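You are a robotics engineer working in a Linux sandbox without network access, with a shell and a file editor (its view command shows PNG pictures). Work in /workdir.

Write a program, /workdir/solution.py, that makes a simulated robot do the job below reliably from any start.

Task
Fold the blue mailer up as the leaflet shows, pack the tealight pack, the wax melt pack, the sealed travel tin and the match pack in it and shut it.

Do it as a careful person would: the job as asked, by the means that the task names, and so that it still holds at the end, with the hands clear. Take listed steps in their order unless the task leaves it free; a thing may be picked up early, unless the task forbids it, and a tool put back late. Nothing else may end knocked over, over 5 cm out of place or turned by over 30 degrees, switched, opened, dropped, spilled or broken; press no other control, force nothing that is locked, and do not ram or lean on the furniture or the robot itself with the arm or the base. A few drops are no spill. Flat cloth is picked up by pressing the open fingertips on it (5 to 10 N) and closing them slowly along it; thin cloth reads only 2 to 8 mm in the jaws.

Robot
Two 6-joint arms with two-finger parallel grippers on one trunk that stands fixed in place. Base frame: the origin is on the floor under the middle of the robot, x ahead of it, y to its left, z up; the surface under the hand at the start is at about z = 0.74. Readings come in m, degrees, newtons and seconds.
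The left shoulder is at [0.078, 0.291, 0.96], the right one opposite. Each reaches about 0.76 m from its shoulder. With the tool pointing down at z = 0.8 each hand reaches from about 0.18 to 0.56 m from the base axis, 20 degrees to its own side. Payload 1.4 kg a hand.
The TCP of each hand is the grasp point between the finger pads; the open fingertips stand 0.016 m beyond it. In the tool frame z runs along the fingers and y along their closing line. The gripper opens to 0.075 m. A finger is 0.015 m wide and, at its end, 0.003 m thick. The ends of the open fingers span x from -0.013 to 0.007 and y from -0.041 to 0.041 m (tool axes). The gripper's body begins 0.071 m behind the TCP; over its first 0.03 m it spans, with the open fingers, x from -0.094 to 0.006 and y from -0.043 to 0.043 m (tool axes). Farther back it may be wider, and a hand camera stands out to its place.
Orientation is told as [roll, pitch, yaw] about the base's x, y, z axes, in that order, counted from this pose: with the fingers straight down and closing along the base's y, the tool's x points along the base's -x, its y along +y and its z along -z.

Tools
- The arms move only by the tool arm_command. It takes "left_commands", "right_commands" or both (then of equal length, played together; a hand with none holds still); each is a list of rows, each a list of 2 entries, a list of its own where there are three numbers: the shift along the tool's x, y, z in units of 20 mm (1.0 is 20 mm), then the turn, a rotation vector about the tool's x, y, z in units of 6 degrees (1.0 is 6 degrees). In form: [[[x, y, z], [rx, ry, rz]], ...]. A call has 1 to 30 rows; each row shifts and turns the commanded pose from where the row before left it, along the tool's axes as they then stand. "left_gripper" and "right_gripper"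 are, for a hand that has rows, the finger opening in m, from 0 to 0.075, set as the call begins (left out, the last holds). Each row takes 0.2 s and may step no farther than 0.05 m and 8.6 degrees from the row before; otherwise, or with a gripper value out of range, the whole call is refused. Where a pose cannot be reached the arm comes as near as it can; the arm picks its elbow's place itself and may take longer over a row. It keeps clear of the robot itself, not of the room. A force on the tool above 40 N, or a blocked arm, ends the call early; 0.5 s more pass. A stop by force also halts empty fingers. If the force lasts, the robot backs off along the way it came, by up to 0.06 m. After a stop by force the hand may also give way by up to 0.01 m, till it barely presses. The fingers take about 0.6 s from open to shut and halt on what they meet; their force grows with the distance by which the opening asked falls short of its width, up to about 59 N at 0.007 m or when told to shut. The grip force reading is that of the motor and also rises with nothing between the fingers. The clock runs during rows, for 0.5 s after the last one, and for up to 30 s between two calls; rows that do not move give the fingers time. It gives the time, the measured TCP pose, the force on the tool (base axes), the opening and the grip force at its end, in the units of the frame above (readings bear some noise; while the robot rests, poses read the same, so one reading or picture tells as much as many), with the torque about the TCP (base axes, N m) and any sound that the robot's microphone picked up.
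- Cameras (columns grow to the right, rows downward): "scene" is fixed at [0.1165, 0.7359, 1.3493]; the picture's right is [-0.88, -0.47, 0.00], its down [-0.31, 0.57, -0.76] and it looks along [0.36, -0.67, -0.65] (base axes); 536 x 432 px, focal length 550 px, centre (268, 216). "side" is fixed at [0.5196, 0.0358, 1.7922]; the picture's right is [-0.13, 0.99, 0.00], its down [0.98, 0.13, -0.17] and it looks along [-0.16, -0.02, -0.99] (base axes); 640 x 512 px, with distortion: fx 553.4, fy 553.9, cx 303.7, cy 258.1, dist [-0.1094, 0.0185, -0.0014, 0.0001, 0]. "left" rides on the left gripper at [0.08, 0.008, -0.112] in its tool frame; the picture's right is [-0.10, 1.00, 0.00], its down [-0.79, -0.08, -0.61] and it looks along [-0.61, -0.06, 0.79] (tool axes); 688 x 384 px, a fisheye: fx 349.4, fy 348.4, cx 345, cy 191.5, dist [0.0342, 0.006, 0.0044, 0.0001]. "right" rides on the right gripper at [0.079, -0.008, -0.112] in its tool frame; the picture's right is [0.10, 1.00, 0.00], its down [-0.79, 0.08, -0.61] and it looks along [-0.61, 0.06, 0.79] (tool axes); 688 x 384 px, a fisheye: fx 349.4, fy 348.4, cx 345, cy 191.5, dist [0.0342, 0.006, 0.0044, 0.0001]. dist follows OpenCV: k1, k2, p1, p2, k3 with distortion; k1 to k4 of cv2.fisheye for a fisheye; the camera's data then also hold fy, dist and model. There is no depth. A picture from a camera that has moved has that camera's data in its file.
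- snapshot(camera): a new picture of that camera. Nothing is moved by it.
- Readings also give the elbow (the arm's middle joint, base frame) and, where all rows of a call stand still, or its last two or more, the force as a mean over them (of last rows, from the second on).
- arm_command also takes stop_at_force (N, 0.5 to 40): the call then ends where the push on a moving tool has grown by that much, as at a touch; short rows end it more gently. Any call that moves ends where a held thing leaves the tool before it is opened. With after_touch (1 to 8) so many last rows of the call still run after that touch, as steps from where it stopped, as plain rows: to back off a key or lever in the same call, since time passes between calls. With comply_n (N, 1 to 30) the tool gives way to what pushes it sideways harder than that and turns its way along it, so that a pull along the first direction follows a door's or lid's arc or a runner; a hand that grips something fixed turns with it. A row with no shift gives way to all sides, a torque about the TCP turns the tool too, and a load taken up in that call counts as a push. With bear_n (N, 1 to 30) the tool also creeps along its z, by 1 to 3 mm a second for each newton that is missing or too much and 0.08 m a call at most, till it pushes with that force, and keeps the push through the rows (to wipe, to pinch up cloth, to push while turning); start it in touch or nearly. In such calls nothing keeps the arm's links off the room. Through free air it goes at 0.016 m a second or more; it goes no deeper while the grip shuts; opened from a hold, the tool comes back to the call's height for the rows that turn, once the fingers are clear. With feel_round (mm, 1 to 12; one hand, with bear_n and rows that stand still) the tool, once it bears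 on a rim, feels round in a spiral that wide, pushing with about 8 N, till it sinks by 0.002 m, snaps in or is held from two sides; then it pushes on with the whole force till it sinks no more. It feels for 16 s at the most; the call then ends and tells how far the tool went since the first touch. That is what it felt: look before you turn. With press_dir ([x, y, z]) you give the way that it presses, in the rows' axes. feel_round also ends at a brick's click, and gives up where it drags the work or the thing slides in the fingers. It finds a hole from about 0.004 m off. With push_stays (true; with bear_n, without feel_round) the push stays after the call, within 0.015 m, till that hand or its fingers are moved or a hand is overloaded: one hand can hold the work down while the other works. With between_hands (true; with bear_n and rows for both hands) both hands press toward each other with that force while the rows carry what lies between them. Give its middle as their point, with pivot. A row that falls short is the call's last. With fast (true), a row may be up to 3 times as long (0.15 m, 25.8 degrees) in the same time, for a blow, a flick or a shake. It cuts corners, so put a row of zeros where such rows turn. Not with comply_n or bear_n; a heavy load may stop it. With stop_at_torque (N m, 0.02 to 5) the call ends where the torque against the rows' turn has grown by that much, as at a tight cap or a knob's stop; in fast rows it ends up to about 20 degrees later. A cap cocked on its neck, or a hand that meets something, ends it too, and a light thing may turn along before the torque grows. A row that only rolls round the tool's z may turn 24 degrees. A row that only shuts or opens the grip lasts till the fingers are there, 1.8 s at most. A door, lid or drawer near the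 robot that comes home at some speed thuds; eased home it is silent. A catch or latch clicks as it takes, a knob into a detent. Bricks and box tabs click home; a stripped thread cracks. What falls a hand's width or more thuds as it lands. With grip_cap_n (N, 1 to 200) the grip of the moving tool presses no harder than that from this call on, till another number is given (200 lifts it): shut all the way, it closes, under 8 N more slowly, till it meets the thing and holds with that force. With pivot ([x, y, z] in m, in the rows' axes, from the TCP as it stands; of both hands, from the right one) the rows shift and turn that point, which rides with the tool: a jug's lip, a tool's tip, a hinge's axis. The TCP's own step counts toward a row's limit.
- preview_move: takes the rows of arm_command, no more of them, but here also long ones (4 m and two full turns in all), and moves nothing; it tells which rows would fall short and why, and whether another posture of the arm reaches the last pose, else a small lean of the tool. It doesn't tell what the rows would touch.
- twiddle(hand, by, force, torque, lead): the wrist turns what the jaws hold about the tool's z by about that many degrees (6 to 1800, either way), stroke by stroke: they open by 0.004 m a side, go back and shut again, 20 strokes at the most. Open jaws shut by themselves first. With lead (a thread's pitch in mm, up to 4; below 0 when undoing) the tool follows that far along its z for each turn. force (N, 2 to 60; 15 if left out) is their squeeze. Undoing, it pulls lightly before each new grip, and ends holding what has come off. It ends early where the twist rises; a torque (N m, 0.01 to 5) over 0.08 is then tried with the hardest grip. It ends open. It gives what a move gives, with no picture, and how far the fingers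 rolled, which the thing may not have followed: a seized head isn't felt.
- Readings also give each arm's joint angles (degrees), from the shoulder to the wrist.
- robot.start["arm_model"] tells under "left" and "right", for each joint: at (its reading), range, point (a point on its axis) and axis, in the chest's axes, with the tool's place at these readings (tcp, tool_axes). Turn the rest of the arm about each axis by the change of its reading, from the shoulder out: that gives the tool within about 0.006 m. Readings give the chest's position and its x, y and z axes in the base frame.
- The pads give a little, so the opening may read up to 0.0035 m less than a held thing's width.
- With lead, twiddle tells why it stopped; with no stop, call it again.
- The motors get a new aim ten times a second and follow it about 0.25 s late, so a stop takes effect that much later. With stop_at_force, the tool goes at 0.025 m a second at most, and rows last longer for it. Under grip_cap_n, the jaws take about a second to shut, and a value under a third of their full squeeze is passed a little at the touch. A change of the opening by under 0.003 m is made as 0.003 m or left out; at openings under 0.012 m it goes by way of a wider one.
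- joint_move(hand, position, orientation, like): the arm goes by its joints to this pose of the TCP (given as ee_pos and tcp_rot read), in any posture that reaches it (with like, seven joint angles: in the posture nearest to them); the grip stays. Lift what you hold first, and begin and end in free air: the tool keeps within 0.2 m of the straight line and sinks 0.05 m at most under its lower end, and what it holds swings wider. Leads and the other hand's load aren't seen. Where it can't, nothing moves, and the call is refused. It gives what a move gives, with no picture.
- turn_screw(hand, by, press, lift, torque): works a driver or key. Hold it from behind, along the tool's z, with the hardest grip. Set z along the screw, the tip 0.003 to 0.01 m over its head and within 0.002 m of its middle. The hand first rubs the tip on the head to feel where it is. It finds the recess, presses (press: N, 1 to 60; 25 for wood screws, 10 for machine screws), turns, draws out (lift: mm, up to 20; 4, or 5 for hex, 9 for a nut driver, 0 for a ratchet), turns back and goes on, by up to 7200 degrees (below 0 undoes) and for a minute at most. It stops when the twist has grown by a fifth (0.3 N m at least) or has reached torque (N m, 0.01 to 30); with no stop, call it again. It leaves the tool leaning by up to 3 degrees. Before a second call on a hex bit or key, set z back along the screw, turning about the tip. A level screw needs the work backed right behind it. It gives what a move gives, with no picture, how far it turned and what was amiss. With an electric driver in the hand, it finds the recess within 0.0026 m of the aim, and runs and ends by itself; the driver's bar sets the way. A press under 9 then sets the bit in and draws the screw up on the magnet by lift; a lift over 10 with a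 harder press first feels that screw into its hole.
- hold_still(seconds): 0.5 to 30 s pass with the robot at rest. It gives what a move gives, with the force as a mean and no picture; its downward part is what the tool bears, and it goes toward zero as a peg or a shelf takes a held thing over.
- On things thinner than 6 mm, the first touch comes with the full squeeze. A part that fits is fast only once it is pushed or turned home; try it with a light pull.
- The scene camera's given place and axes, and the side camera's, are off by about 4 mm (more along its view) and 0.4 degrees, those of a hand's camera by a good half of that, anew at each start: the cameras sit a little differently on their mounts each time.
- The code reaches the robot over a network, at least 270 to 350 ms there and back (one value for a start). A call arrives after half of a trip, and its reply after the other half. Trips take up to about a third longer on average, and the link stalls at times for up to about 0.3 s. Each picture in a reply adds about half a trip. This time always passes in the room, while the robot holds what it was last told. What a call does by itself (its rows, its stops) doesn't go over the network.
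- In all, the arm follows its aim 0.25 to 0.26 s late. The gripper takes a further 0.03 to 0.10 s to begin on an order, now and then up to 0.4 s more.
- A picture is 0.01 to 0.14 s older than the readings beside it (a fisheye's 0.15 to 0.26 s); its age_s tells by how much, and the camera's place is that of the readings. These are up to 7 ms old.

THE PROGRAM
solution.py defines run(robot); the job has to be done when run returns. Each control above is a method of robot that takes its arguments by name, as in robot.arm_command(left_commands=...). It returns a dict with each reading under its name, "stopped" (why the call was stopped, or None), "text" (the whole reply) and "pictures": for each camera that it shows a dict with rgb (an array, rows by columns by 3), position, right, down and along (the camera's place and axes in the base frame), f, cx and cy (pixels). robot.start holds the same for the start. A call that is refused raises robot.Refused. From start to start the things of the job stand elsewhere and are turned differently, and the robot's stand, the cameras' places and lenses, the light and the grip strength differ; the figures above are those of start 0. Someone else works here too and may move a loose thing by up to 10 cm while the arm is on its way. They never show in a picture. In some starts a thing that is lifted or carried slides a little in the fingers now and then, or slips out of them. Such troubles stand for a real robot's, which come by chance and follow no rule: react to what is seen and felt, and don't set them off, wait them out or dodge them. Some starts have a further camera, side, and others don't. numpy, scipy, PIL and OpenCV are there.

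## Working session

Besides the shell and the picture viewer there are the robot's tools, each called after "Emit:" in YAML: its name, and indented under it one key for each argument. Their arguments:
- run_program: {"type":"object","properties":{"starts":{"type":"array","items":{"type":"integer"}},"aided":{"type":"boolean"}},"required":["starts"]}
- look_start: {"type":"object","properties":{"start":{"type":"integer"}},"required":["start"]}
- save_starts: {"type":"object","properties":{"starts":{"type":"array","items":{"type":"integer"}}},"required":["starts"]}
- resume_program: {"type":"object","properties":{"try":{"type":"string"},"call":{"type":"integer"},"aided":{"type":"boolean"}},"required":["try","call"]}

Start 0 reads:
clock: 0.0
left_ee_pos: [0.2892, 0.1679, 0.9937]
left_tcp_rot: [0.3, -0.1, -0.1]
left_wrist_force: [0.0, 0.2, 0.1]
left_torque: [-0.01, 0.04, -0.01]
left_grip_width: 0.075
left_finger_force: 0.0
left_joint angles: [26.0, 6.9, 0.0, 94.1, 79.0, 90.3, 25.9]
left_elbow: [0.1059, 0.277, 1.2219]
right_ee_pos: [0.3217, -0.0845, 0.9526]
right_tcp_rot: [-0.5, 0.2, 0.4]
right_wrist_force: [-0.2, -0.2, -0.3]
right_torque: [-0.01, 0.03, -0.02]
right_grip_width: 0.075
right_finger_force: 0.2
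right_joint angles: [35.3, 23.3, 0.0, 82.8, 74.5, 90.3, 35.0]
right_elbow: [0.161, -0.2281, 1.2031]
chest position: [-0.0001, -0.0001, 0.9601]
chest axes: [[1.0, 0.0004, 0.0], [-0.0004, 1.0, 0.0], [0.0, 0.0, 1.0]]
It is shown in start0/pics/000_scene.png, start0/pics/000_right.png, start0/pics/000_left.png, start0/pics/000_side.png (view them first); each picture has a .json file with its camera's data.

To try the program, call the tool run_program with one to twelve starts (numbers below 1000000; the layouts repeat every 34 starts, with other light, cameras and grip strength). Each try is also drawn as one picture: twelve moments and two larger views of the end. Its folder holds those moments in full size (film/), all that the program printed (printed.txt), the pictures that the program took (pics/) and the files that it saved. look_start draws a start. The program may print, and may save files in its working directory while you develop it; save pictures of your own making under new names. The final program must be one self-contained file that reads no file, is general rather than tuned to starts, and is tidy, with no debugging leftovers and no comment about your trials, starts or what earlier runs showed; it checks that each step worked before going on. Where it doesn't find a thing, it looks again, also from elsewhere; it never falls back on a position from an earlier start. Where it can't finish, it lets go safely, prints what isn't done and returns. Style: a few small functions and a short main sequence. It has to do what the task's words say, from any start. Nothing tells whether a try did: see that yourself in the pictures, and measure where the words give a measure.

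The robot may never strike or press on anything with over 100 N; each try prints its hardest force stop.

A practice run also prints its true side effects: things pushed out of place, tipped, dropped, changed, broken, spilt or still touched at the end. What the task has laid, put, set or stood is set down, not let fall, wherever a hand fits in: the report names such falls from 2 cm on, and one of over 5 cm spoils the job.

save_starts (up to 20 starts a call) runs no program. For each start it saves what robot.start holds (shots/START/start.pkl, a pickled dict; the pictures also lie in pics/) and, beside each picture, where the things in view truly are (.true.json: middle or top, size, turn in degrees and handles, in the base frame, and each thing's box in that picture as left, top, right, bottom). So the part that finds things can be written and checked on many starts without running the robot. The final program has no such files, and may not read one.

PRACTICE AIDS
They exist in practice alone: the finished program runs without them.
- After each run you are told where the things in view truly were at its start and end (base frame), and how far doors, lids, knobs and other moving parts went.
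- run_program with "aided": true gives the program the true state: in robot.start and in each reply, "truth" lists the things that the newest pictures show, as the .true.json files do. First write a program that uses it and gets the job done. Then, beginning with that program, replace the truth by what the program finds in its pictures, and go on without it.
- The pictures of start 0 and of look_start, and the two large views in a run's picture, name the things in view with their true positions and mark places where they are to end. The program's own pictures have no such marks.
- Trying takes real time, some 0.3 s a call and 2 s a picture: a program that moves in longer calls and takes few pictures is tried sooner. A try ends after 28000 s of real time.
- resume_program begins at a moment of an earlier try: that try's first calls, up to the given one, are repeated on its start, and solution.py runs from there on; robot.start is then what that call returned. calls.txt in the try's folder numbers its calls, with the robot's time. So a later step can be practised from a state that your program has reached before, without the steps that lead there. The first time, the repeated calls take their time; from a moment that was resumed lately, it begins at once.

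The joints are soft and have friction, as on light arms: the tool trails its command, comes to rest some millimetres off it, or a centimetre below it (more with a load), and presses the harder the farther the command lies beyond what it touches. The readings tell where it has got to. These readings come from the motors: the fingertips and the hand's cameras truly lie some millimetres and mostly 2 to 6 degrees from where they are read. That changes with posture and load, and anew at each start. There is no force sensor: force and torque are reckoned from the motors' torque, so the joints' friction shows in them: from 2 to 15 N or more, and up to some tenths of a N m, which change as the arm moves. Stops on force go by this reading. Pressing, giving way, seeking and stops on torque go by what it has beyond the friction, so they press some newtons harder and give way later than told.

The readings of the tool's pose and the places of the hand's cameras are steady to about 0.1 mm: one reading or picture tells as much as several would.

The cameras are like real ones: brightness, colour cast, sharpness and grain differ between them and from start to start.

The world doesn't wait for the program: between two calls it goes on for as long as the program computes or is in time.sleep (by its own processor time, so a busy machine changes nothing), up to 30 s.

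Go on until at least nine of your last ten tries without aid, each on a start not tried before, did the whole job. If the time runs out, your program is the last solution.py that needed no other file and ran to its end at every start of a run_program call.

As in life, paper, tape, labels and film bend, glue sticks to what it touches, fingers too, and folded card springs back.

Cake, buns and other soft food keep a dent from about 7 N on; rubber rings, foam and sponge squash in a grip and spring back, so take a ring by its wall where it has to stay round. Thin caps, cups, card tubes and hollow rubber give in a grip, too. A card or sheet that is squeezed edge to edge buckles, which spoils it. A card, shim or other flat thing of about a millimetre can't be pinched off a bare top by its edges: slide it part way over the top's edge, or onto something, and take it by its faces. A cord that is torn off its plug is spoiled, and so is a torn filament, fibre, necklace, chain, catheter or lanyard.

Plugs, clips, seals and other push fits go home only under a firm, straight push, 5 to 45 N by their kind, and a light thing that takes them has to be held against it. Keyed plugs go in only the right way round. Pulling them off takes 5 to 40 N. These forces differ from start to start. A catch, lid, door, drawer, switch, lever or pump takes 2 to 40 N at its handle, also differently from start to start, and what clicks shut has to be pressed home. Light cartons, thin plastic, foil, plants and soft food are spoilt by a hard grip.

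```bash
cd /workdir; ls -laR . | head -50; nproc; free -g; python3 -V; pip list 2>/dev/null
```

```text
.:
total 16
drwxr-xr-x  4 agent agent 4096 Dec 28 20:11 .
drwxr-xr-x 22 root  root  4096 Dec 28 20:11 ..
drwxr-xr-x  2 agent agent 4096 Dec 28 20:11 pics
drwxr-xr-x  3 agent agent 4096 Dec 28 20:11 start0

./pics:
total 8
drwxr-xr-x 2 agent agent 4096 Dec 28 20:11 .
drwxr-xr-x 4 agent agent 4096 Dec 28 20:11 ..

./start0:
total 12
drwxr-xr-x 3 agent agent 4096 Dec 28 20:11 .
drwxr-xr-x 4 agent agent 4096 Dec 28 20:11 ..
drwxr-xr-x 2 agent agent 4096 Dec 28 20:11 pics

./start0/pics:
total 1624
drwxr-xr-x 2 agent agent   4096 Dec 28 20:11 .
drwxr-xr-x 3 agent agent   4096 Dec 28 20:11 ..
-rw-r--r-- 1 agent agent    268 Jan  1  1970 000_left.json
-rw-r--r-- 1 agent agent 417473 Jan  1  1970 000_left.png
-rw-r--r-- 1 agent agent    271 Jan  1  1970 000_right.json
-rw-r--r-- 1 agent agent 334331 Jan  1  1970 000_right.png
-rw-r--r-- 1 agent agent    198 Jan  1  1970 000_scene.json
-rw-r--r-- 1 agent agent 371719 Jan  1  1970 000_scene.png
-rw-r--r-- 1 agent agent    276 Jan  1  1970 000_side.json
-rw-r--r-- 1 agent agent 508475 Jan  1  1970 000_side.png
2
               total        used        free      shared  buff/cache   available
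Mem:               3           0           3           0           0           3
Swap:              0           0           0
Python 3.13.15
```

View /workdir/start0/pics/000_scene.png

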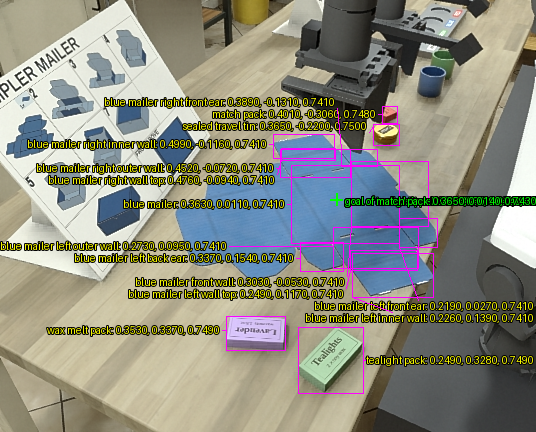

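View /workdir/start0/pics/000_side.png

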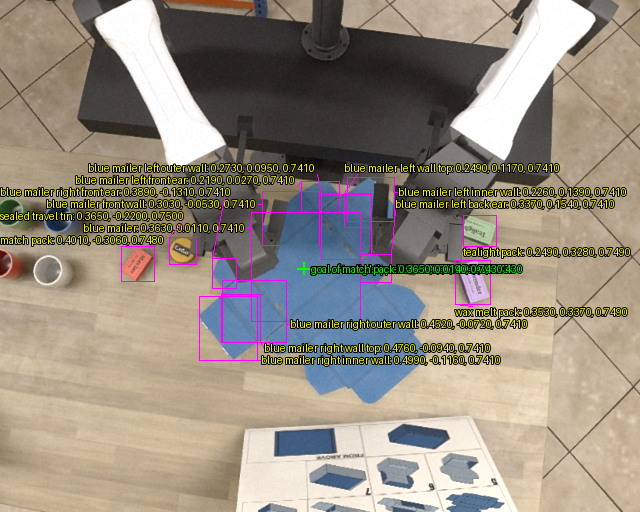

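View /workdir/start0/pics/000_left.png

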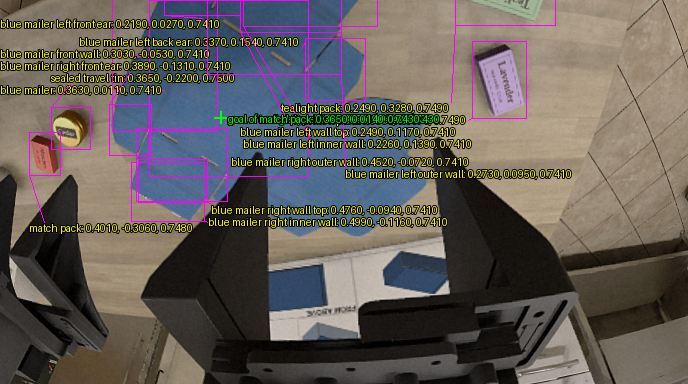

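View /workdir/start0/pics/000_right.png

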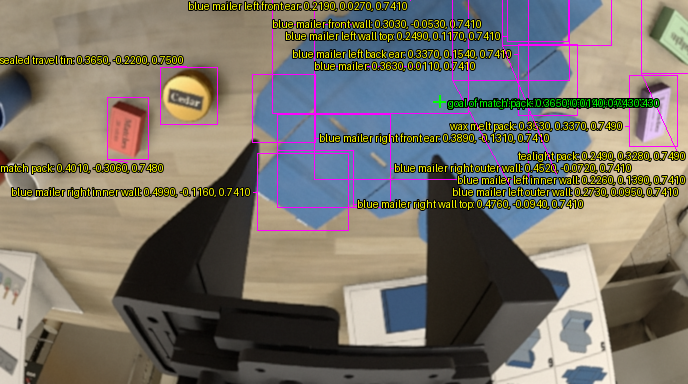

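Emit:
save_starts:
  starts: [0,1,2,3,4,5,6,7,8,9,10,11,12,13,14,15,16]

```text
shots/0: start.pkl, pics/000_scene.true.json, pics/000_right.true.json, pics/000_left.true.json, pics/000_side.true.json
shots/1: start.pkl, pics/000_scene.true.json, pics/000_right.true.json, pics/000_left.true.json, pics/000_side.true.json
shots/2: start.pkl, pics/000_scene.true.json, pics/000_right.true.json, pics/000_left.true.json, pics/000_side.true.json
shots/3: start.pkl, pics/000_scene.true.json, pics/000_right.true.json, pics/000_left.true.json, pics/000_side.true.json
shots/4: start.pkl, pics/000_scene.true.json, pics/000_right.true.json, pics/000_left.true.json, pics/000_side.true.json
shots/5: start.pkl, pics/000_scene.true.json, pics/000_right.true.json, pics/000_left.true.json, pics/000_side.true.json
shots/6: start.pkl, pics/000_scene.true.json, pics/000_right.true.json, pics/000_left.true.json, pics/000_side.true.json
shots/7: start.pkl, pics/000_scene.true.json, pics/000_right.true.json, pics/000_left.true.json, pics/000_side.true.json
shots/8: start.pkl, pics/000_scene.true.json, pics/000_right.true.json, pics/000_left.true.json, pics/000_side.true.json
shots/9: start.pkl, pics/000_scene.true.json, pics/000_right.true.json, pics/000_left.true.json, pics/000_side.true.json
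shots/10: start.pkl, pics/000_scene.true.json, pics/000_right.true.json, pics/000_left.true.json, pics/000_side.true.json
shots/11: start.pkl, pics/000_scene.true.json, pics/000_right.true.json, pics/000_left.true.json, pics/000_side.true.json
shots/12: start.pkl, pics/000_scene.true.json, pics/000_right.true.json, pics/000_left.true.json, pics/000_side.true.json
shots/13: start.pkl, pics/000_scene.true.json, pics/000_right.true.json, pics/000_left.true.json, pics/000_side.true.json
shots/14: start.pkl, pics/000_scene.true.json, pics/000_right.true.json, pics/000_left.true.json, pics/000_side.true.json
shots/15: start.pkl, pics/000_scene.true.json, pics/000_right.true.json, pics/000_left.true.json, pics/000_side.true.json
shots/16: start.pkl, pics/000_scene.true.json, pics/000_right.true.json, pics/000_left.true.json, pics/000_side.true.json
```

```bash
cd /workdir; cat start0/pics/*.json; python3 -c "
import numpy, scipy, cv2, PIL
print(numpy.__version__, scipy.__version__, cv2.__version__, PIL.__version__)
"; python3 -c "import matplotlib" ; python3 -c "import mujoco"; which gcc g++ clang; df -h /workdir /tmp
```

```text
{"position": [0.2095, 0.1754, 1.106], "right": [0.0995, 0.995, 0.004], "down": [0.7857, -0.081, 0.6133], "along": [0.6106, -0.0579, -0.7899], "f": 349.4, "cx": 345.0, "cy": 191.5, "fy": 348.4, "dist": [0.0342, 0.006, 0.0044, 0.0001], "model": "fisheye", "age_s": 0.21}{"position": [0.2427, -0.092, 1.0653], "right": [-0.1031, 0.9947, -0.0093], "down": [0.789, 0.0875, 0.6082], "along": [0.6058, 0.0553, -0.7937], "f": 349.4, "cx": 345.0, "cy": 191.5, "fy": 348.4, "dist": [0.0342, 0.006, 0.0044, 0.0001], "model": "fisheye", "age_s": 0.18}{"position": [0.1165, 0.7359, 1.3493], "right": [-0.8824, -0.4705, 0.0], "down": [-0.3057, 0.5734, -0.7601], "along": [0.3576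, -0.6708, -0.6498], "f": 550.2, "cx": 268.0, "cy": 216.0, "age_s": 0.05}{"position": [0.5196, 0.0358, 1.7922], "right": [-0.1269, 0.9919, 0.0], "down": [0.9782, 0.1251, -0.1659], "along": [-0.1646, -0.021, -0.9861], "f": 553.4, "cx": 303.7, "cy": 258.1, "fy": 553.9, "dist": [-0.1094, 0.0185, -0.0014, 0.0001, 0], "model": "radial", "age_s": 0.028}2.3.5 1.16.1 4.12.0 12.3.0
Filesystem      Size  Used Avail Use% Mounted on
/dev/vda        252G  1.4G   80G   2% /
/dev/vda        252G  1.4G   80G   2% /Traceback (most recent call last):
  File "<string>", line 1, in <module>
    import matplotlib
ModuleNotFoundError: No module named 'matplotlib'
which: no gcc in (/usr/local/sbin:/usr/local/bin:/usr/sbin:/usr/bin:/sbin:/bin)
which: no g++ in (/usr/local/sbin:/usr/local/bin:/usr/sbin:/usr/bin:/sbin:/bin)
which: no clang in (/usr/local/sbin:/usr/local/bin:/usr/sbin:/usr/bin:/sbin:/bin)
```

Emit:
save_starts:
  starts: [17,18,19,20,21,22,23,24,25,26,27,28,29,30,31,32,33]

```text
shots/17: start.pkl, pics/000_scene.true.json, pics/000_right.true.json, pics/000_left.true.json, pics/000_side.true.json
shots/18: start.pkl, pics/000_scene.true.json, pics/000_right.true.json, pics/000_left.true.json, pics/000_side.true.json
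shots/19: start.pkl, pics/000_scene.true.json, pics/000_right.true.json, pics/000_left.true.json, pics/000_side.true.json
shots/20: start.pkl, pics/000_scene.true.json, pics/000_right.true.json, pics/000_left.true.json, pics/000_side.true.json
shots/21: start.pkl, pics/000_scene.true.json, pics/000_right.true.json, pics/000_left.true.json, pics/000_side.true.json
shots/22: start.pkl, pics/000_scene.true.json, pics/000_right.true.json, pics/000_left.true.json, pics/000_side.true.json
shots/23: start.pkl, pics/000_scene.true.json, pics/000_right.true.json, pics/000_left.true.json, pics/000_side.true.json
shots/24: start.pkl, pics/000_scene.true.json, pics/000_right.true.json, pics/000_left.true.json, pics/000_side.true.json
shots/25: start.pkl, pics/000_scene.true.json, pics/000_right.true.json, pics/000_left.true.json, pics/000_side.true.json
shots/26: start.pkl, pics/000_scene.true.json, pics/000_right.true.json, pics/000_left.true.json, pics/000_side.true.json
shots/27: start.pkl, pics/000_scene.true.json, pics/000_right.true.json, pics/000_left.true.json, pics/000_side.true.json
shots/28: start.pkl, pics/000_scene.true.json, pics/000_right.true.json, pics/000_left.true.json, pics/000_side.true.json
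shots/29: start.pkl, pics/000_scene.true.json, pics/000_right.true.json, pics/000_left.true.json, pics/000_side.true.json
shots/30: start.pkl, pics/000_scene.true.json, pics/000_right.true.json, pics/000_left.true.json, pics/000_side.true.json
shots/31: start.pkl, pics/000_scene.true.json, pics/000_right.true.json, pics/000_left.true.json, pics/000_side.true.json
shots/32: start.pkl, pics/000_scene.true.json, pics/000_right.true.json, pics/000_left.true.json, pics/000_side.true.json
shots/33: start.pkl, pics/000_scene.true.json, pics/000_right.true.json, pics/000_left.true.json, pics/000_side.true.json
```

```bash
cd /workdir; ls shots/0 shots/0/pics; cat shots/0/pics/000_side.true.json; echo; python3 -c "
import pickle
d=pickle.load(open('shots/0/start.pkl','rb'))
for k,v in d.items():
    if k=='pictures':
        for c,p in v.items(): print(c,{a:(b if a!='rgb' else b.shape) for a,b in p.items()})
    else: print(k,':',v)
"
```

```text
shots/0:
pics
start.pkl

shots/0/pics:
000_left.json
000_left.png
000_left.true.json
000_right.json
000_right.png
000_right.true.json
000_scene.json
000_scene.png
000_scene.true.json
000_side.json
000_side.png
000_side.true.json
{"time_s": 0.0, "things": [{"name": "blue mailer", "centre": [0.363, 0.011, 0.741], "size": [0.186, 0.118, 0.003], "yaw": -43.0, "tilt": 0, "foot_top_z": [0.74, 0.743], "box": [251, 212, 360, 321]}, {"name": "tealight pack", "centre": [0.249, 0.328, 0.749], "size": [0.082, 0.042, 0.019], "yaw": -103.0, "tilt": 0, "foot_top_z": [0.74, 0.759], "box": [463, 215, 496, 246]}, {"name": "blue mailer inside", "top": [0.365, 0.014, 0.743], "size": [0.142, 0.091], "yaw": -43.0}, {"name": "wax melt pack", "centre": [0.353, 0.337, 0.749], "size": [0.075, 0.04, 0.018], "yaw": 24.0, "tilt": 0, "foot_top_z": [0.74, 0.758], "box":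 [455, 260, 490, 304]}, {"name": "sealed travel tin", "centre": [0.365, -0.22, 0.75], "size": [0.05, 0.05, 0.021], "yaw": 72.0, "tilt": 0, "foot_top_z": [0.74, 0.761], "box": [169, 237, 196, 264]}, {"name": "match pack", "centre": [0.401, -0.306, 0.748], "size": [0.056, 0.036, 0.017], "yaw": -26.0, "tilt": 0, "foot_top_z": [0.74, 0.757], "box": [121, 246, 154, 281]}, {"name": "blue mailer front wall", "centre": [0.303, -0.053, 0.741], "moves": "turns", "axis": [-0.73, 0.68, 0.0], "pivot": [0.322, -0.032, 0.741], "now": 0.0, "shut_open": [90.0, 0.0], "box": [262, 191, 319, 245]}, {"name": "blue mailer right front ear", "centre": [0.389, -0.131, 0.741], "handles": [[0.406, -0.142, 0.741]], "moves": "turns", "axis": [-0.68, -0.73, 0.0], "pivot": [0.368, -0.115, 0.741], "now": -0.0, "shut_open": [90.0, 0.0], "box": [212, 258, 236, 288]}, {"name": "blue mailer right outer wall", "centre": [0.452, -0.072, 0.741], "moves": "turns", "axis": [-0.68, -0.73, 0.0], "pivot": [0.431, -0.052, 0.741], "now": -0.0, "shut_open": [90.0, 0.0], "box": [222, 280, 286, 342]}, {"name": "blue mailer left front ear", "centre": [0.219, 0.027, 0.741], "handles": [[0.206, 0.044, 0.741]], "moves": "turns", "axis": [0.68, 0.73, 0.0], "pivot": [0.236, 0.008, 0.741], "now": -0.0, "shut_open": [90.0, 0.0], "box": [301, 181, 339, 212]}, {"name": "blue mailer left back ear", "centre": [0.337, 0.154, 0.741], "handles": [[0.319, 0.165, 0.741]], "moves": "turns", "axis": [0.68, 0.73, 0.0], "pivot": [0.357, 0.138, 0.741], "now": 0.0, "shut_open": [90.0, 0.0], "box": [360, 254, 391, 282]}, {"name": "blue mailer left wall top", "centre": [0.249, 0.117, 0.741], "moves": "turns", "axis": [0.68, 0.73, 0.0], "pivot": [0.252, 0.115, 0.741], "now": 0.0, "shut_open": [90.0, 0.0], "box": [344, 193, 371, 227]}, {"name":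 "blue mailer left inner wall", "centre": [0.226, 0.139, 0.741], "handles": [[0.211, 0.153, 0.741]], "moves": "turns", "axis": [0.68, 0.73, 0.0], "pivot": [0.247, 0.119, 0.741], "now": 0.0, "shut_open": [90.0, 0.0], "box": [347, 177, 394, 221]}, {"name": "blue mailer left outer wall", "centre": [0.273, 0.095, 0.741], "moves": "turns", "axis": [0.68, 0.73, 0.0], "pivot": [0.294, 0.075, 0.741], "now": -0.0, "shut_open": [90.0, 0.0], "box": [321, 194, 371, 259]}, {"name": "blue mailer right wall top", "centre": [0.476, -0.094, 0.741], "moves": "turns", "axis": [-0.68, -0.73, 0.0], "pivot": [0.473, -0.092, 0.741], "now": 0.0, "shut_open": [90.0, 0.0], "box": [221, 294, 260, 342]}, {"name": "blue mailer right inner wall", "centre": [0.499, -0.116, 0.741], "handles": [[0.514, -0.13, 0.741]], "moves": "turns", "axis": [-0.68, -0.73, 0.0], "pivot": [0.478, -0.096, 0.741], "now": 0.0, "shut_open": [90.0, 0.0], "box": [199, 296, 257, 360]}]}
stopped : None
text : clock: 0.0
left_ee_pos: [0.2892, 0.1679, 0.9937]
left_tcp_rot: [0.3, -0.1, -0.1]
left_wrist_force: [0.0, 0.2, 0.1]
left_torque: [-0.01, 0.04, -0.01]
left_grip_width: 0.075
left_finger_force: 0.0
left_joint angles: [26.0, 6.9, 0.0, 94.1, 79.0, 90.3, 25.9]
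left_elbow: [0.1059, 0.277, 1.2219]
right_ee_pos: [0.3217, -0.0845, 0.9526]
right_tcp_rot: [-0.5, 0.2, 0.4]
right_wrist_force: [-0.2, -0.2, -0.3]
right_torque: [-0.01, 0.03, -0.02]
right_grip_width: 0.075
right_finger_force: 0.2
right_joint angles: [35.3, 23.3, 0.0, 82.8, 74.5, 90.3, 35.0]
right_elbow: [0.161, -0.2281, 1.2031]
chest position: [-0.0001, -0.0001, 0.9601]
chest axes: [[1.0, 0.0004, 0.0], [-0.0004, 1.0, 0.0], [0.0, 0.0, 1.0]]
clock : 0.0
left_ee_pos : [0.2892, 0.1679, 0.9937]
left_tcp_rot : [0.3, -0.1, -0.1]
left_wrist_force : [0.0, 0.2, 0.1]
left_torque : [-0.01, 0.04, -0.01]
left_grip_width : 0.075
left_finger_force : 0.0
left_joint angles : [26.0, 6.9, 0.0, 94.1, 79.0, 90.3, 25.9]
left_elbow : [0.1059, 0.277, 1.2219]
right_ee_pos : [0.3217, -0.0845, 0.9526]
right_tcp_rot : [-0.5, 0.2, 0.4]
right_wrist_force : [-0.2, -0.2, -0.3]
right_torque : [-0.01, 0.03, -0.02]
right_grip_width : 0.075
right_finger_force : 0.2
right_joint angles : [35.3, 23.3, 0.0, 82.8, 74.5, 90.3, 35.0]
right_elbow : [0.161, -0.2281, 1.2031]
chest position : [-0.0001, -0.0001, 0.9601]
chest axes : [[1.0, 0.0004, 0.0], [-0.0004, 1.0, 0.0], [0.0, 0.0, 1.0]]
scene {'position': array([0.1165, 0.7359, 1.3493]), 'right': array([-0.8824, -0.4705,  0.    ]), 'down': array([-0.3057,  0.5734, -0.7601]), 'along': array([ 0.3576, -0.6708, -0.6498]), 'f': 550.2, 'cx': 268.0, 'cy': 216.0, 'age_s': 0.05, 'rgb': (432, 536, 3)}
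right {'position': array([ 0.2427, -0.092 ,  1.0653]), 'right': array([-0.1031,  0.9947, -0.0093]), 'down': array([0.789 , 0.0875, 0.6082]), 'along': array([ 0.6058,  0.0553, -0.7937]), 'f': 349.4, 'cx': 345.0, 'cy': 191.5, 'fy': 348.4, 'dist': array([0.0342, 0.006 , 0.0044, 0.0001]), 'model': 'fisheye', 'age_s': 0.18, 'rgb': (384, 688, 3)}
left {'position': array([0.2095, 0.1754, 1.106 ]), 'right': array([0.0995, 0.995 , 0.004 ]), 'down': array([ 0.7857, -0.081 ,  0.6133]), 'along': array([ 0.6106, -0.0579, -0.7899]), 'f': 349.4, 'cx': 345.0, 'cy': 191.5, 'fy': 348.4, 'dist': array([0.0342, 0.006 , 0.0044, 0.0001]), 'model': 'fisheye', 'age_s': 0.21, 'rgb': (384, 688, 3)}
side {'position': array([0.5196, 0.0358, 1.7922]), 'right': array([-0.1269,  0.9919,  0.    ]), 'down': array([ 0.9782,  0.1251, -0.1659]), 'along': array([-0.1646, -0.021 , -0.9861]), 'f': 553.4, 'cx': 303.7, 'cy': 258.1, 'fy': 553.9, 'dist': array([-1.094e-01,  1.850e-02, -1.400e-03,  1.000e-04,  0.000e+00]), 'model': 'radial', 'age_s': 0.028, 'rgb': (512, 640, 3)}
arm_model : {'left': {'at': [25.97, 6.91, 0.0, 94.09, 79.0, 90.29, 25.87], 'range': [[-148.0, 173.0], [-88.0, 118.0], [0.0, 0.0], [2.0, 175.0], [-88.0, 88.0], [2.0, 178.0], [-118.0, 118.0]], 'point': [[0.06, 0.3, -0.0409], [0.078, 0.2912, 0.0], [0.078, 0.2912, 0.0], [0.1065, 0.2773, 0.2621], [0.333, 0.167, 0.2742], [0.3685, 0.1497, 0.2002], [0.3331, 0.1672, 0.1649]], 'axis': [[0.0, 0.0, -1.0], [0.4379, 0.899, 0.0], [0.0, 0.0, 0.0], [0.4379, 0.899, 0.0], [0.4379, 0.899, 0.0], [0.899, -0.4379, -0.0001], [-0.0021, -0.0046, 1.0]], 'slides': [False, False, False, False, False, False, False], 'tcp': [0.2894, 0.1678, 0.0338], 'tool_axes': [[-1.0, 0.0018, -0.0021], [0.0018, 1.0, 0.0046], [0.0021, 0.0046, -1.0]]}, 'right': {'at': [35.32, 23.26, 0.0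, 82.76, 74.48, 90.28, 34.98], 'range': [[-148.0, 173.0], [-88.0, 118.0], [0.0, 0.0], [2.0, 175.0], [-88.0, 88.0], [2.0, 178.0], [-118.0, 118.0]], 'point': [[0.06, -0.3, -0.0409], [0.0763, -0.2884, 0.0], [0.0763, -0.2884, 0.0], [0.1614, -0.2281, 0.2425], [0.367, -0.0824, 0.2326], [0.3987, -0.06, 0.1583], [0.3663, -0.0831, 0.1233]], 'axis': [[0.0, 0.0, 1.0], [-0.5782, 0.8159, 0.0], [0.0, 0.0, 0.0], [-0.5782, 0.8159, 0.0], [-0.5782, 0.8159, 0.0], [-0.8159, -0.5782, 0.0086], [-0.0042, -0.009, -1.0]], 'slides': [False, False, False, False, False, False, False], 'tcp': [0.3218, -0.0846, -0.0075], 'tool_axes': [[-1.0, -0.006, 0.0043], [-0.006, 0.9999, -0.009], [-0.0042, -0.009, -1.0]]}}
```

```bash
cd /workdir; mkdir -p view tools; cat > tools/mont.py <<'E'
import sys,cv2,numpy as np
def mont(files,cols,out,scale=1.0,labels=None):
    ims=[cv2.imread(f) if isinstance(f,str) else f for f in files]
    h=max(i.shape[0] for i in ims); w=max(i.shape[1] for i in ims)
    rows=(len(ims)+cols-1)//cols
    M=np.zeros((rows*h,cols*w,3),np.uint8)
    for k,i in enumerate(ims):
        i=i.copy()
        if labels: cv2.putText(i,str(labels[k]),(5,22),cv2.FONT_HERSHEY_SIMPLEX,0.7,(0,0,255),2)
        M[k//cols*h:k//cols*h+i.shape[0],k%cols*w:k%cols*w+i.shape[1]]=i
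    if scale!=1: M=cv2.resize(M,None,fx=scale,fy=scale,interpolation=cv2.INTER_AREA if scale<1 else cv2.INTER_CUBIC)
    cv2.imwrite(out,M)
if __name__=='__main__':
    mont(sys.argv[4:],int(sys.argv[2]),sys.argv[1],float(sys.argv[3]),[f.split('/')[-1] for f in sys.argv[4:]])
E
python3 -c "
import sys; sys.path.insert(0,'tools')
from mont import mont
mont([f'shots/{i}/pics/000_scene.png' for i in range(12)],4,'view/a.png',0.9,list(range(12)))
mont([f'shots/{i}/pics/000_side.png' for i in range(12)],4,'view/b.png',0.78,list(range(12)))
"
```

```text
(no output)
```

View /workdir/view/a.png

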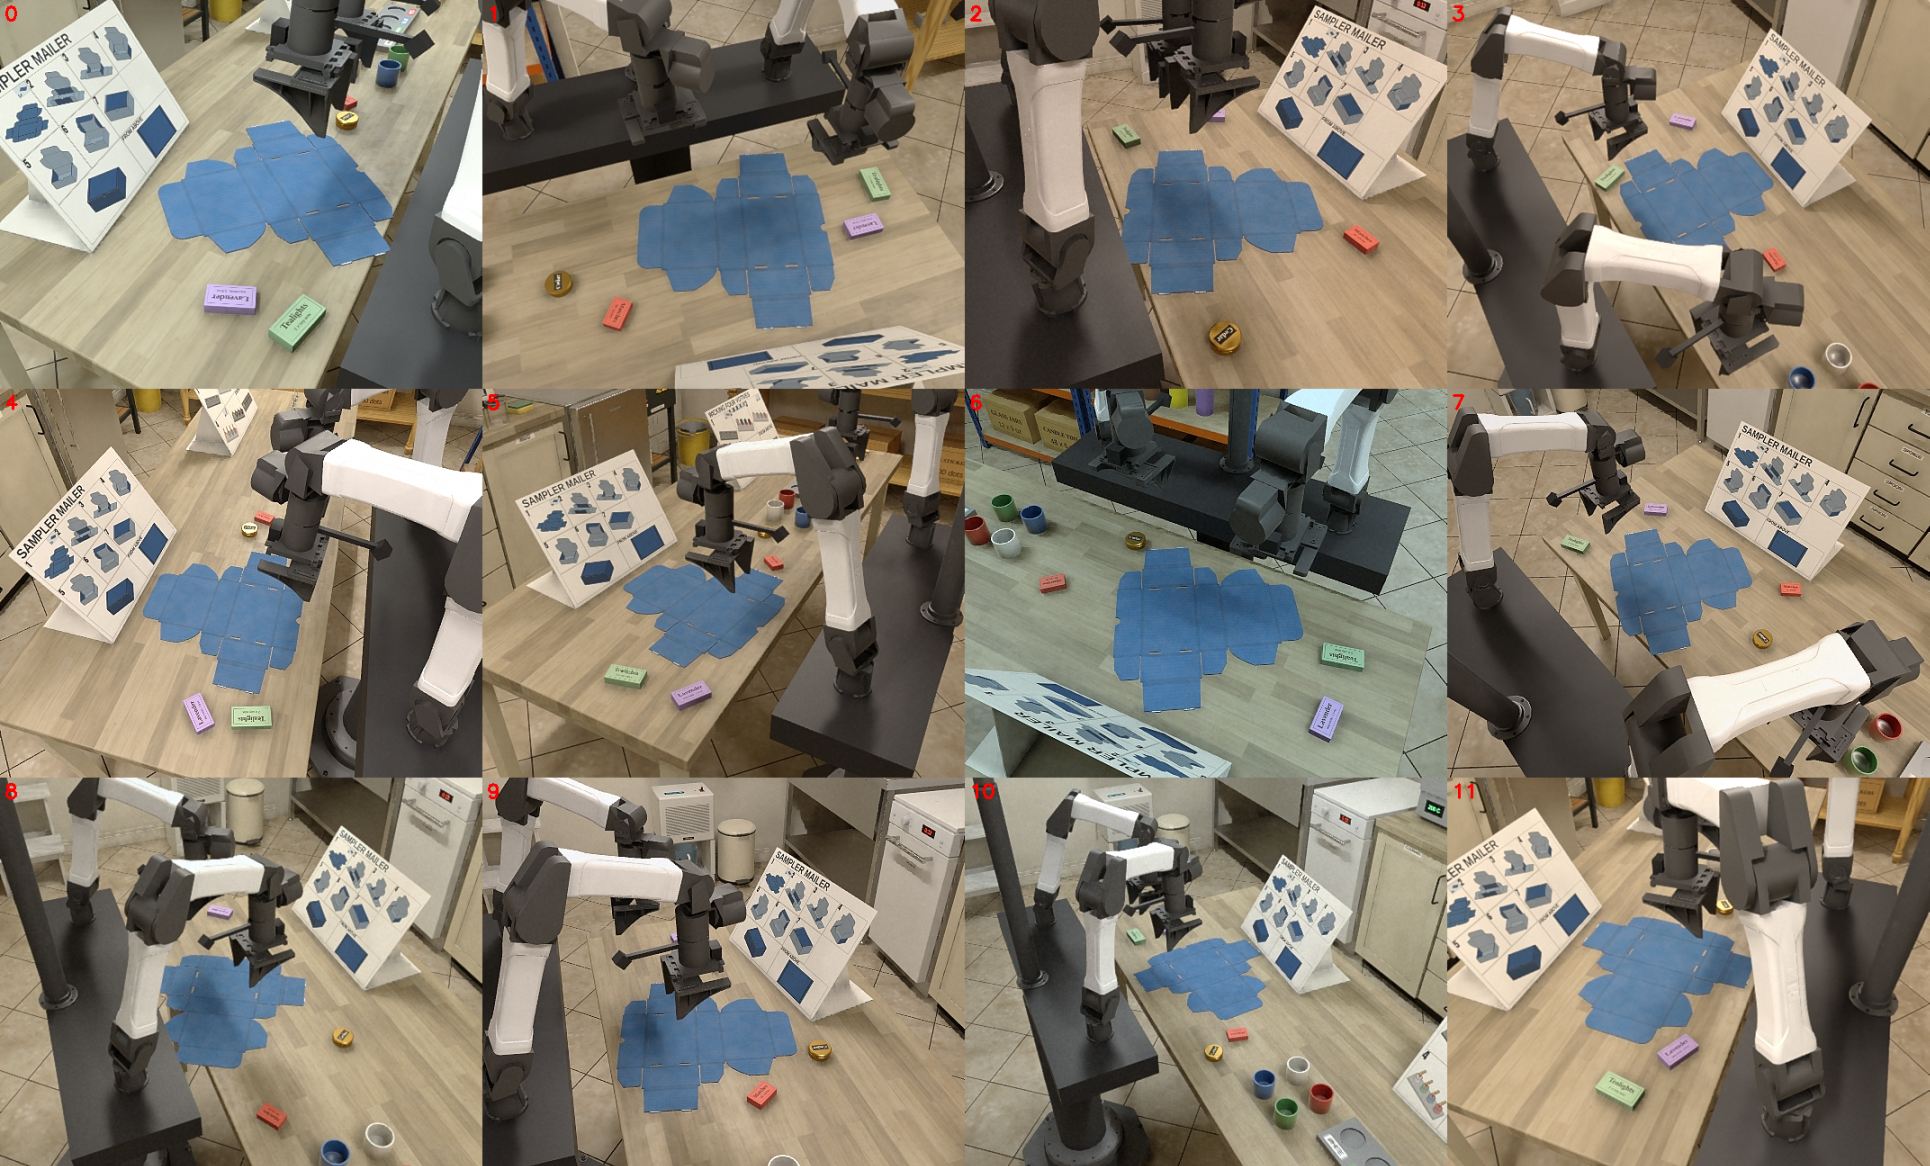

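View /workdir/view/b.png

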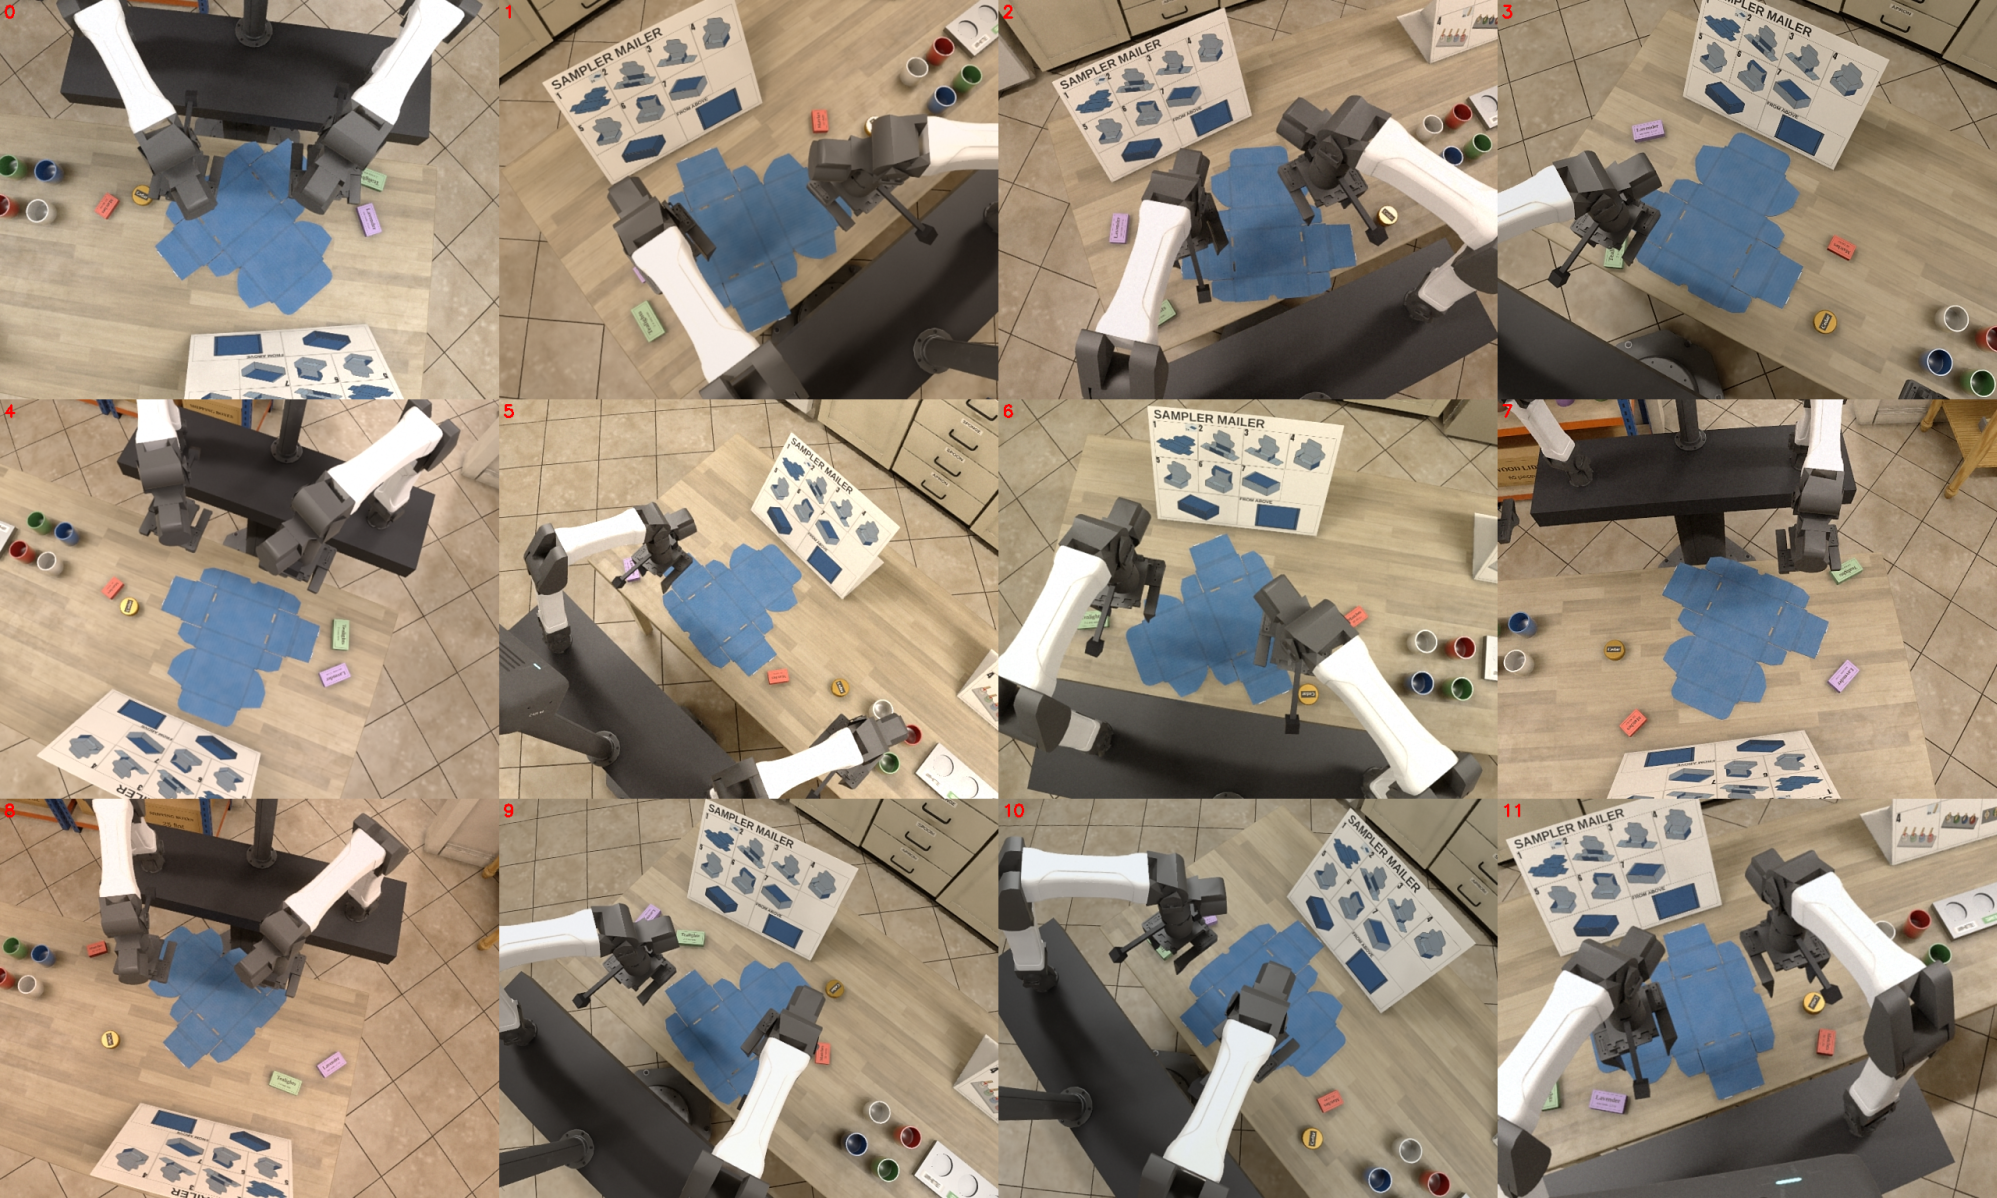

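```bash
cd /workdir; cat > tools/tab.py <<'E'
import json,glob,pickle,numpy as np
for s in range(34):
    T={}
    for f in glob.glob(f'shots/{s}/pics/*.true.json'):
        for t in json.load(open(f))['things']: T[t['name']]=t
    d=pickle.load(open(f'shots/{s}/start.pkl','rb'))
    m=T['blue mailer']
    o=f"{s:2d} M {m['centre']} {m['size']} {m['yaw']:5.0f} in {T['blue mailer inside']['size']}"
    for n in ['tealight pack','wax melt pack','sealed travel tin','match pack']:
        t=T.get(n)
        o+=f" | {t['centre'][:2]} {t['yaw']:.0f} {[int(x*1000) for x in t['size']]}" if t else ' | -'
    print(o, 'side' in d['pictures'])
names=set()
for f in glob.glob('shots/*/pics/*.true.json'):
    for t in json.load(open(f))['things']: names.add(t['name'])
print(sorted(names))
E
python3 tools/tab.py
python3 -c "
import cv2
i=cv2.imread('shots/6/pics/000_side.png')[0:190,180:450]
cv2.imwrite('view/a.png',cv2.resize(i,None,fx=6,fy=6,interpolation=cv2.INTER_CUBIC))
"
```

```text
 0 M [0.363, 0.011, 0.741] [0.186, 0.118, 0.003]   -43 in [0.142, 0.091] | [0.249, 0.328] -103 [82, 42, 19] | [0.353, 0.337] 24 [75, 40, 18] | [0.365, -0.22] 72 [50, 50, 21] | [0.401, -0.306] -26 [56, 36, 17] True
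 1 M [0.404, 0.16, 0.741] [0.186, 0.118, 0.003]   165 in [0.142, 0.091] | [0.368, 0.424] -6 [82, 42, 19] | [0.461, 0.346] -92 [75, 40, 18] | [0.395, -0.284] 174 [50, 50, 21] | [0.491, -0.186] -36 [56, 36, 17] True
 2 M [0.312, -0.066, 0.741] [0.186, 0.118, 0.003]  -109 in [0.142, 0.091] | [0.271, 0.24] -80 [82, 42, 19] | [0.51, 0.255] -25 [75, 40, 18] | [0.273, -0.382] -158 [50, 50, 21] | [0.598, -0.283] -77 [56, 36, 17] True
 3 M [0.454, -0.006, 0.741] [0.186, 0.118, 0.003]   -91 in [0.142, 0.091] | [0.342, 0.173] 23 [82, 42, 19] | [0.633, 0.259] -49 [75, 40, 18] | [0.413, -0.314] -1 [50, 50, 21] | [0.582, -0.28] 88 [56, 36, 17] True
 4 M [0.426, 0.05, 0.741] [0.186, 0.118, 0.003]   -88 in [0.142, 0.091] | [0.369, 0.321] 16 [82, 42, 19] | [0.477, 0.34] -47 [75, 40, 18] | [0.514, -0.243] -172 [50, 50, 21] | [0.483, -0.314] -15 [56, 36, 17] True
 5 M [0.448, 0.083, 0.741] [0.186, 0.118, 0.003]   -98 in [0.142, 0.091] | [0.516, 0.393] -166 [82, 42, 19] | [0.364, 0.372] -122 [75, 40, 18] | [0.518, -0.334] -115 [50, 50, 21] | [0.423, -0.184] 142 [56, 36, 17] True
 6 M [0.387, 0.045, 0.741] [0.186, 0.118, 0.003]    32 in [0.142, 0.091] | [0.316, 0.408] -76 [82, 42, 19] | [0.457, 0.42] 178 [75, 40, 18] | [0.224, -0.147] 100 [50, 50, 21] | [0.429, -0.24] -46 [56, 36, 17] True
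 7 M [0.429, 0.11, 0.741] [0.186, 0.118, 0.003]  -119 in [0.142, 0.091] | [0.348, 0.393] -66 [82, 42, 19] | [0.631, 0.334] -49 [75, 40, 18] | [0.519, -0.223] 86 [50, 50, 21] | [0.7, -0.176] -47 [56, 36, 17] True
 8 M [0.379, 0.016, 0.741] [0.186, 0.118, 0.003]   151 in [0.142, 0.091] | [0.56, 0.225] 84 [82, 42, 19] | [0.478, 0.338] 137 [75, 40, 18] | [0.572, -0.278] 31 [50, 50, 21] | [0.321, -0.416] 123 [56, 36, 17] True
 9 M [0.388, -0.082, 0.741] [0.186, 0.118, 0.003]  -102 in [0.142, 0.091] | [0.548, 0.188] -55 [82, 42, 19] | [0.518, 0.333] -175 [75, 40, 18] | [0.693, -0.228] 172 [50, 50, 21] | [0.526, -0.31] 34 [56, 36, 17] True
10 M [0.482, 0.005, 0.741] [0.186, 0.118, 0.003]  -178 in [0.142, 0.091] | [0.348, 0.245] 92 [82, 42, 19] | [0.483, 0.232] -18 [75, 40, 18] | [0.334, -0.394] 42 [50, 50, 21] | [0.428, -0.357] 165 [56, 36, 17] True
11 M [0.422, -0.116, 0.741] [0.186, 0.118, 0.003]    -1 in [0.142, 0.091] | [0.351, 0.283] 172 [82, 42, 19] | [0.283, 0.164] -119 [75, 40, 18] | [0.34, -0.34] 129 [50, 50, 21] | [0.246, -0.329] 150 [56, 36, 17] True
12 M [0.402, -0.084, 0.741] [0.186, 0.118, 0.003]  -104 in [0.142, 0.091] | [0.554, 0.3] -154 [82, 42, 19] | [0.563, 0.183] 58 [75, 40, 18] | [0.53, -0.317] 14 [50, 50, 21] | [0.537, -0.404] -26 [56, 36, 17] True
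13 M [0.372, -0.021, 0.741] [0.186, 0.118, 0.003]   -80 in [0.142, 0.091] | [0.356, 0.316] 169 [82, 42, 19] | [0.514, 0.309] 70 [75, 40, 18] | [0.486, -0.399] -78 [50, 50, 21] | [0.567, -0.309] -77 [56, 36, 17] True
14 M [0.435, -0.082, 0.741] [0.186, 0.118, 0.003]     2 in [0.142, 0.091] | [0.445, 0.307] 145 [82, 42, 19] | [0.692, 0.286] -147 [75, 40, 18] | [0.583, -0.344] 106 [50, 50, 21] | [0.487, -0.296] 131 [56, 36, 17] True
15 M [0.332, 0.031, 0.741] [0.186, 0.118, 0.003]   -70 in [0.142, 0.091] | [0.26, 0.362] -40 [82, 42, 19] | [0.499, 0.404] -24 [75, 40, 18] | [0.223, -0.194] 177 [50, 50, 21] | [0.513, -0.137] 132 [56, 36, 17] True
16 M [0.335, 0.03, 0.741] [0.186, 0.118, 0.003]  -164 in [0.142, 0.091] | [0.5, 0.22] 154 [82, 42, 19] | [0.303, 0.316] 153 [75, 40, 18] | [0.207, -0.175] 63 [50, 50, 21] | [0.45, -0.28] -137 [56, 36, 17] True
17 M [0.467, 0.113, 0.741] [0.186, 0.118, 0.003]   143 in [0.142, 0.091] | [0.328, 0.418] -115 [82, 42, 19] | [0.485, 0.424] -109 [75, 40, 18] | [0.529, -0.127] 118 [50, 50, 21] | [0.51, -0.228] -20 [56, 36, 17] True
18 M [0.344, 0.045, 0.741] [0.186, 0.118, 0.003]    42 in [0.142, 0.091] | [0.3, 0.426] 59 [82, 42, 19] | [0.381, 0.293] -101 [75, 40, 18] | [0.248, -0.209] -7 [50, 50, 21] | [0.459, -0.222] -156 [56, 36, 17] True
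19 M [0.397, 0.087, 0.741] [0.186, 0.118, 0.003]  -106 in [0.142, 0.091] | [0.344, 0.455] -151 [82, 42, 19] | [0.518, 0.357] -31 [75, 40, 18] | [0.404, -0.272] -46 [50, 50, 21] | [0.581, -0.243] -83 [56, 36, 17] True
20 M [0.376, -0.058, 0.741] [0.186, 0.118, 0.003]   -92 in [0.142, 0.091] | [0.576, 0.241] 143 [82, 42, 19] | [0.363, 0.236] 89 [75, 40, 18] | [0.611, -0.248] -15 [50, 50, 21] | [0.514, -0.335] 168 [56, 36, 17] True
21 M [0.433, -0.039, 0.741] [0.186, 0.118, 0.003]    24 in [0.142, 0.091] | [0.564, 0.302] -95 [82, 42, 19] | [0.317, 0.356] 90 [75, 40, 18] | [0.384, -0.351] -119 [50, 50, 21] | [0.347, -0.261] 64 [56, 36, 17] True
22 M [0.482, -0.111, 0.741] [0.186, 0.118, 0.003]    40 in [0.142, 0.091] | [0.39, 0.343] -53 [82, 42, 19] | [0.536, 0.276] 137 [75, 40, 18] | [0.385, -0.356] -143 [50, 50, 21] | [0.662, -0.305] 161 [56, 36, 17] True
23 M [0.432, -0.011, 0.741] [0.186, 0.118, 0.003]   -21 in [0.142, 0.091] | [0.401, 0.392] -154 [82, 42, 19] | [0.31, 0.289] -103 [75, 40, 18] | [0.303, -0.325] -39 [50, 50, 21] | [0.367, -0.197] -7 [56, 36, 17] True
24 M [0.361, 0.126, 0.741] [0.186, 0.118, 0.003]   -79 in [0.142, 0.091] | [0.409, 0.443] 90 [82, 42, 19] | [0.562, 0.382] -36 [75, 40, 18] | [0.437, -0.214] -43 [50, 50, 21] | [0.516, -0.064] -24 [56, 36, 17] True
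25 M [0.457, 0.11, 0.741] [0.186, 0.118, 0.003]   -88 in [0.142, 0.091] | [0.566, 0.313] 149 [82, 42, 19] | [0.371, 0.403] 166 [75, 40, 18] | [0.634, -0.186] -155 [50, 50, 21] | [0.487, -0.231] -86 [56, 36, 17] True
26 M [0.469, -0.128, 0.741] [0.186, 0.118, 0.003]  -142 in [0.142, 0.091] | [0.427, 0.141] -77 [82, 42, 19] | [0.62, 0.143] -128 [75, 40, 18] | [0.395, -0.505] -86 [50, 50, 21] | [0.541, -0.435] -177 [56, 36, 17] True
27 M [0.465, -0.037, 0.741] [0.186, 0.118, 0.003]  -107 in [0.142, 0.091] | [0.529, 0.236] -172 [82, 42, 19] | [0.635, 0.189] -111 [75, 40, 18] | [0.582, -0.395] -132 [50, 50, 21] | [0.583, -0.275] -89 [56, 36, 17] True
28 M [0.436, 0.157, 0.741] [0.186, 0.118, 0.003]   -96 in [0.142, 0.091] | [0.309, 0.392] 171 [82, 42, 19] | [0.387, 0.495] 122 [75, 40, 18] | [0.377, -0.121] -56 [50, 50, 21] | [0.341, -0.215] 155 [56, 36, 17] True
29 M [0.316, 0.024, 0.741] [0.186, 0.118, 0.003]  -106 in [0.142, 0.091] | [0.594, 0.351] -153 [82, 42, 19] | [0.469, 0.274] -169 [75, 40, 18] | [0.406, -0.231] -178 [50, 50, 21] | [0.39, -0.353] 70 [56, 36, 17] True
30 M [0.452, 0.168, 0.741] [0.186, 0.118, 0.003]    84 in [0.142, 0.091] | [0.293, 0.424] -20 [82, 42, 19] | [0.402, 0.448] 103 [75, 40, 18] | [0.352, -0.204] 91 [50, 50, 21] | [0.505, -0.139] -87 [56, 36, 17] True
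31 M [0.341, -0.089, 0.741] [0.186, 0.118, 0.003]   -69 in [0.142, 0.091] | [0.437, 0.295] 21 [82, 42, 19] | [0.296, 0.184] -72 [75, 40, 18] | [0.397, -0.4] 99 [50, 50, 21] | [0.577, -0.253] -173 [56, 36, 17] True
32 M [0.421, 0.066, 0.741] [0.186, 0.118, 0.003]   -76 in [0.142, 0.091] | [0.406, 0.35] 8 [82, 42, 19] | [0.667, 0.337] -18 [75, 40, 18] | [0.644, -0.295] -88 [50, 50, 21] | [0.588, -0.166] -105 [56, 36, 17] True
33 M [0.382, -0.031, 0.741] [0.186, 0.118, 0.003]   -95 in [0.142, 0.091] | [0.513, 0.181] 111 [82, 42, 19] | [0.499, 0.31] -130 [75, 40, 18] | [0.462, -0.268] 171 [50, 50, 21] | [0.518, -0.418] -172 [56, 36, 17] True
['blue mailer', 'blue mailer back wall', 'blue mailer front wall', 'blue mailer inside', 'blue mailer left back ear', 'blue mailer left front ear', 'blue mailer left inner wall', 'blue mailer left lid wing', 'blue mailer left outer wall', 'blue mailer left wall top', 'blue mailer lid', 'blue mailer right back ear', 'blue mailer right front ear', 'blue mailer right inner wall', 'blue mailer right lid wing', 'blue mailer right outer wall', 'blue mailer right wall top', 'blue mailer tuck flap', 'blue votive cup', 'green votive cup', 'match pack', 'red votive cup', 'sealed travel tin', 'tealight pack', 'wax melt pack', 'white votive cup']
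```

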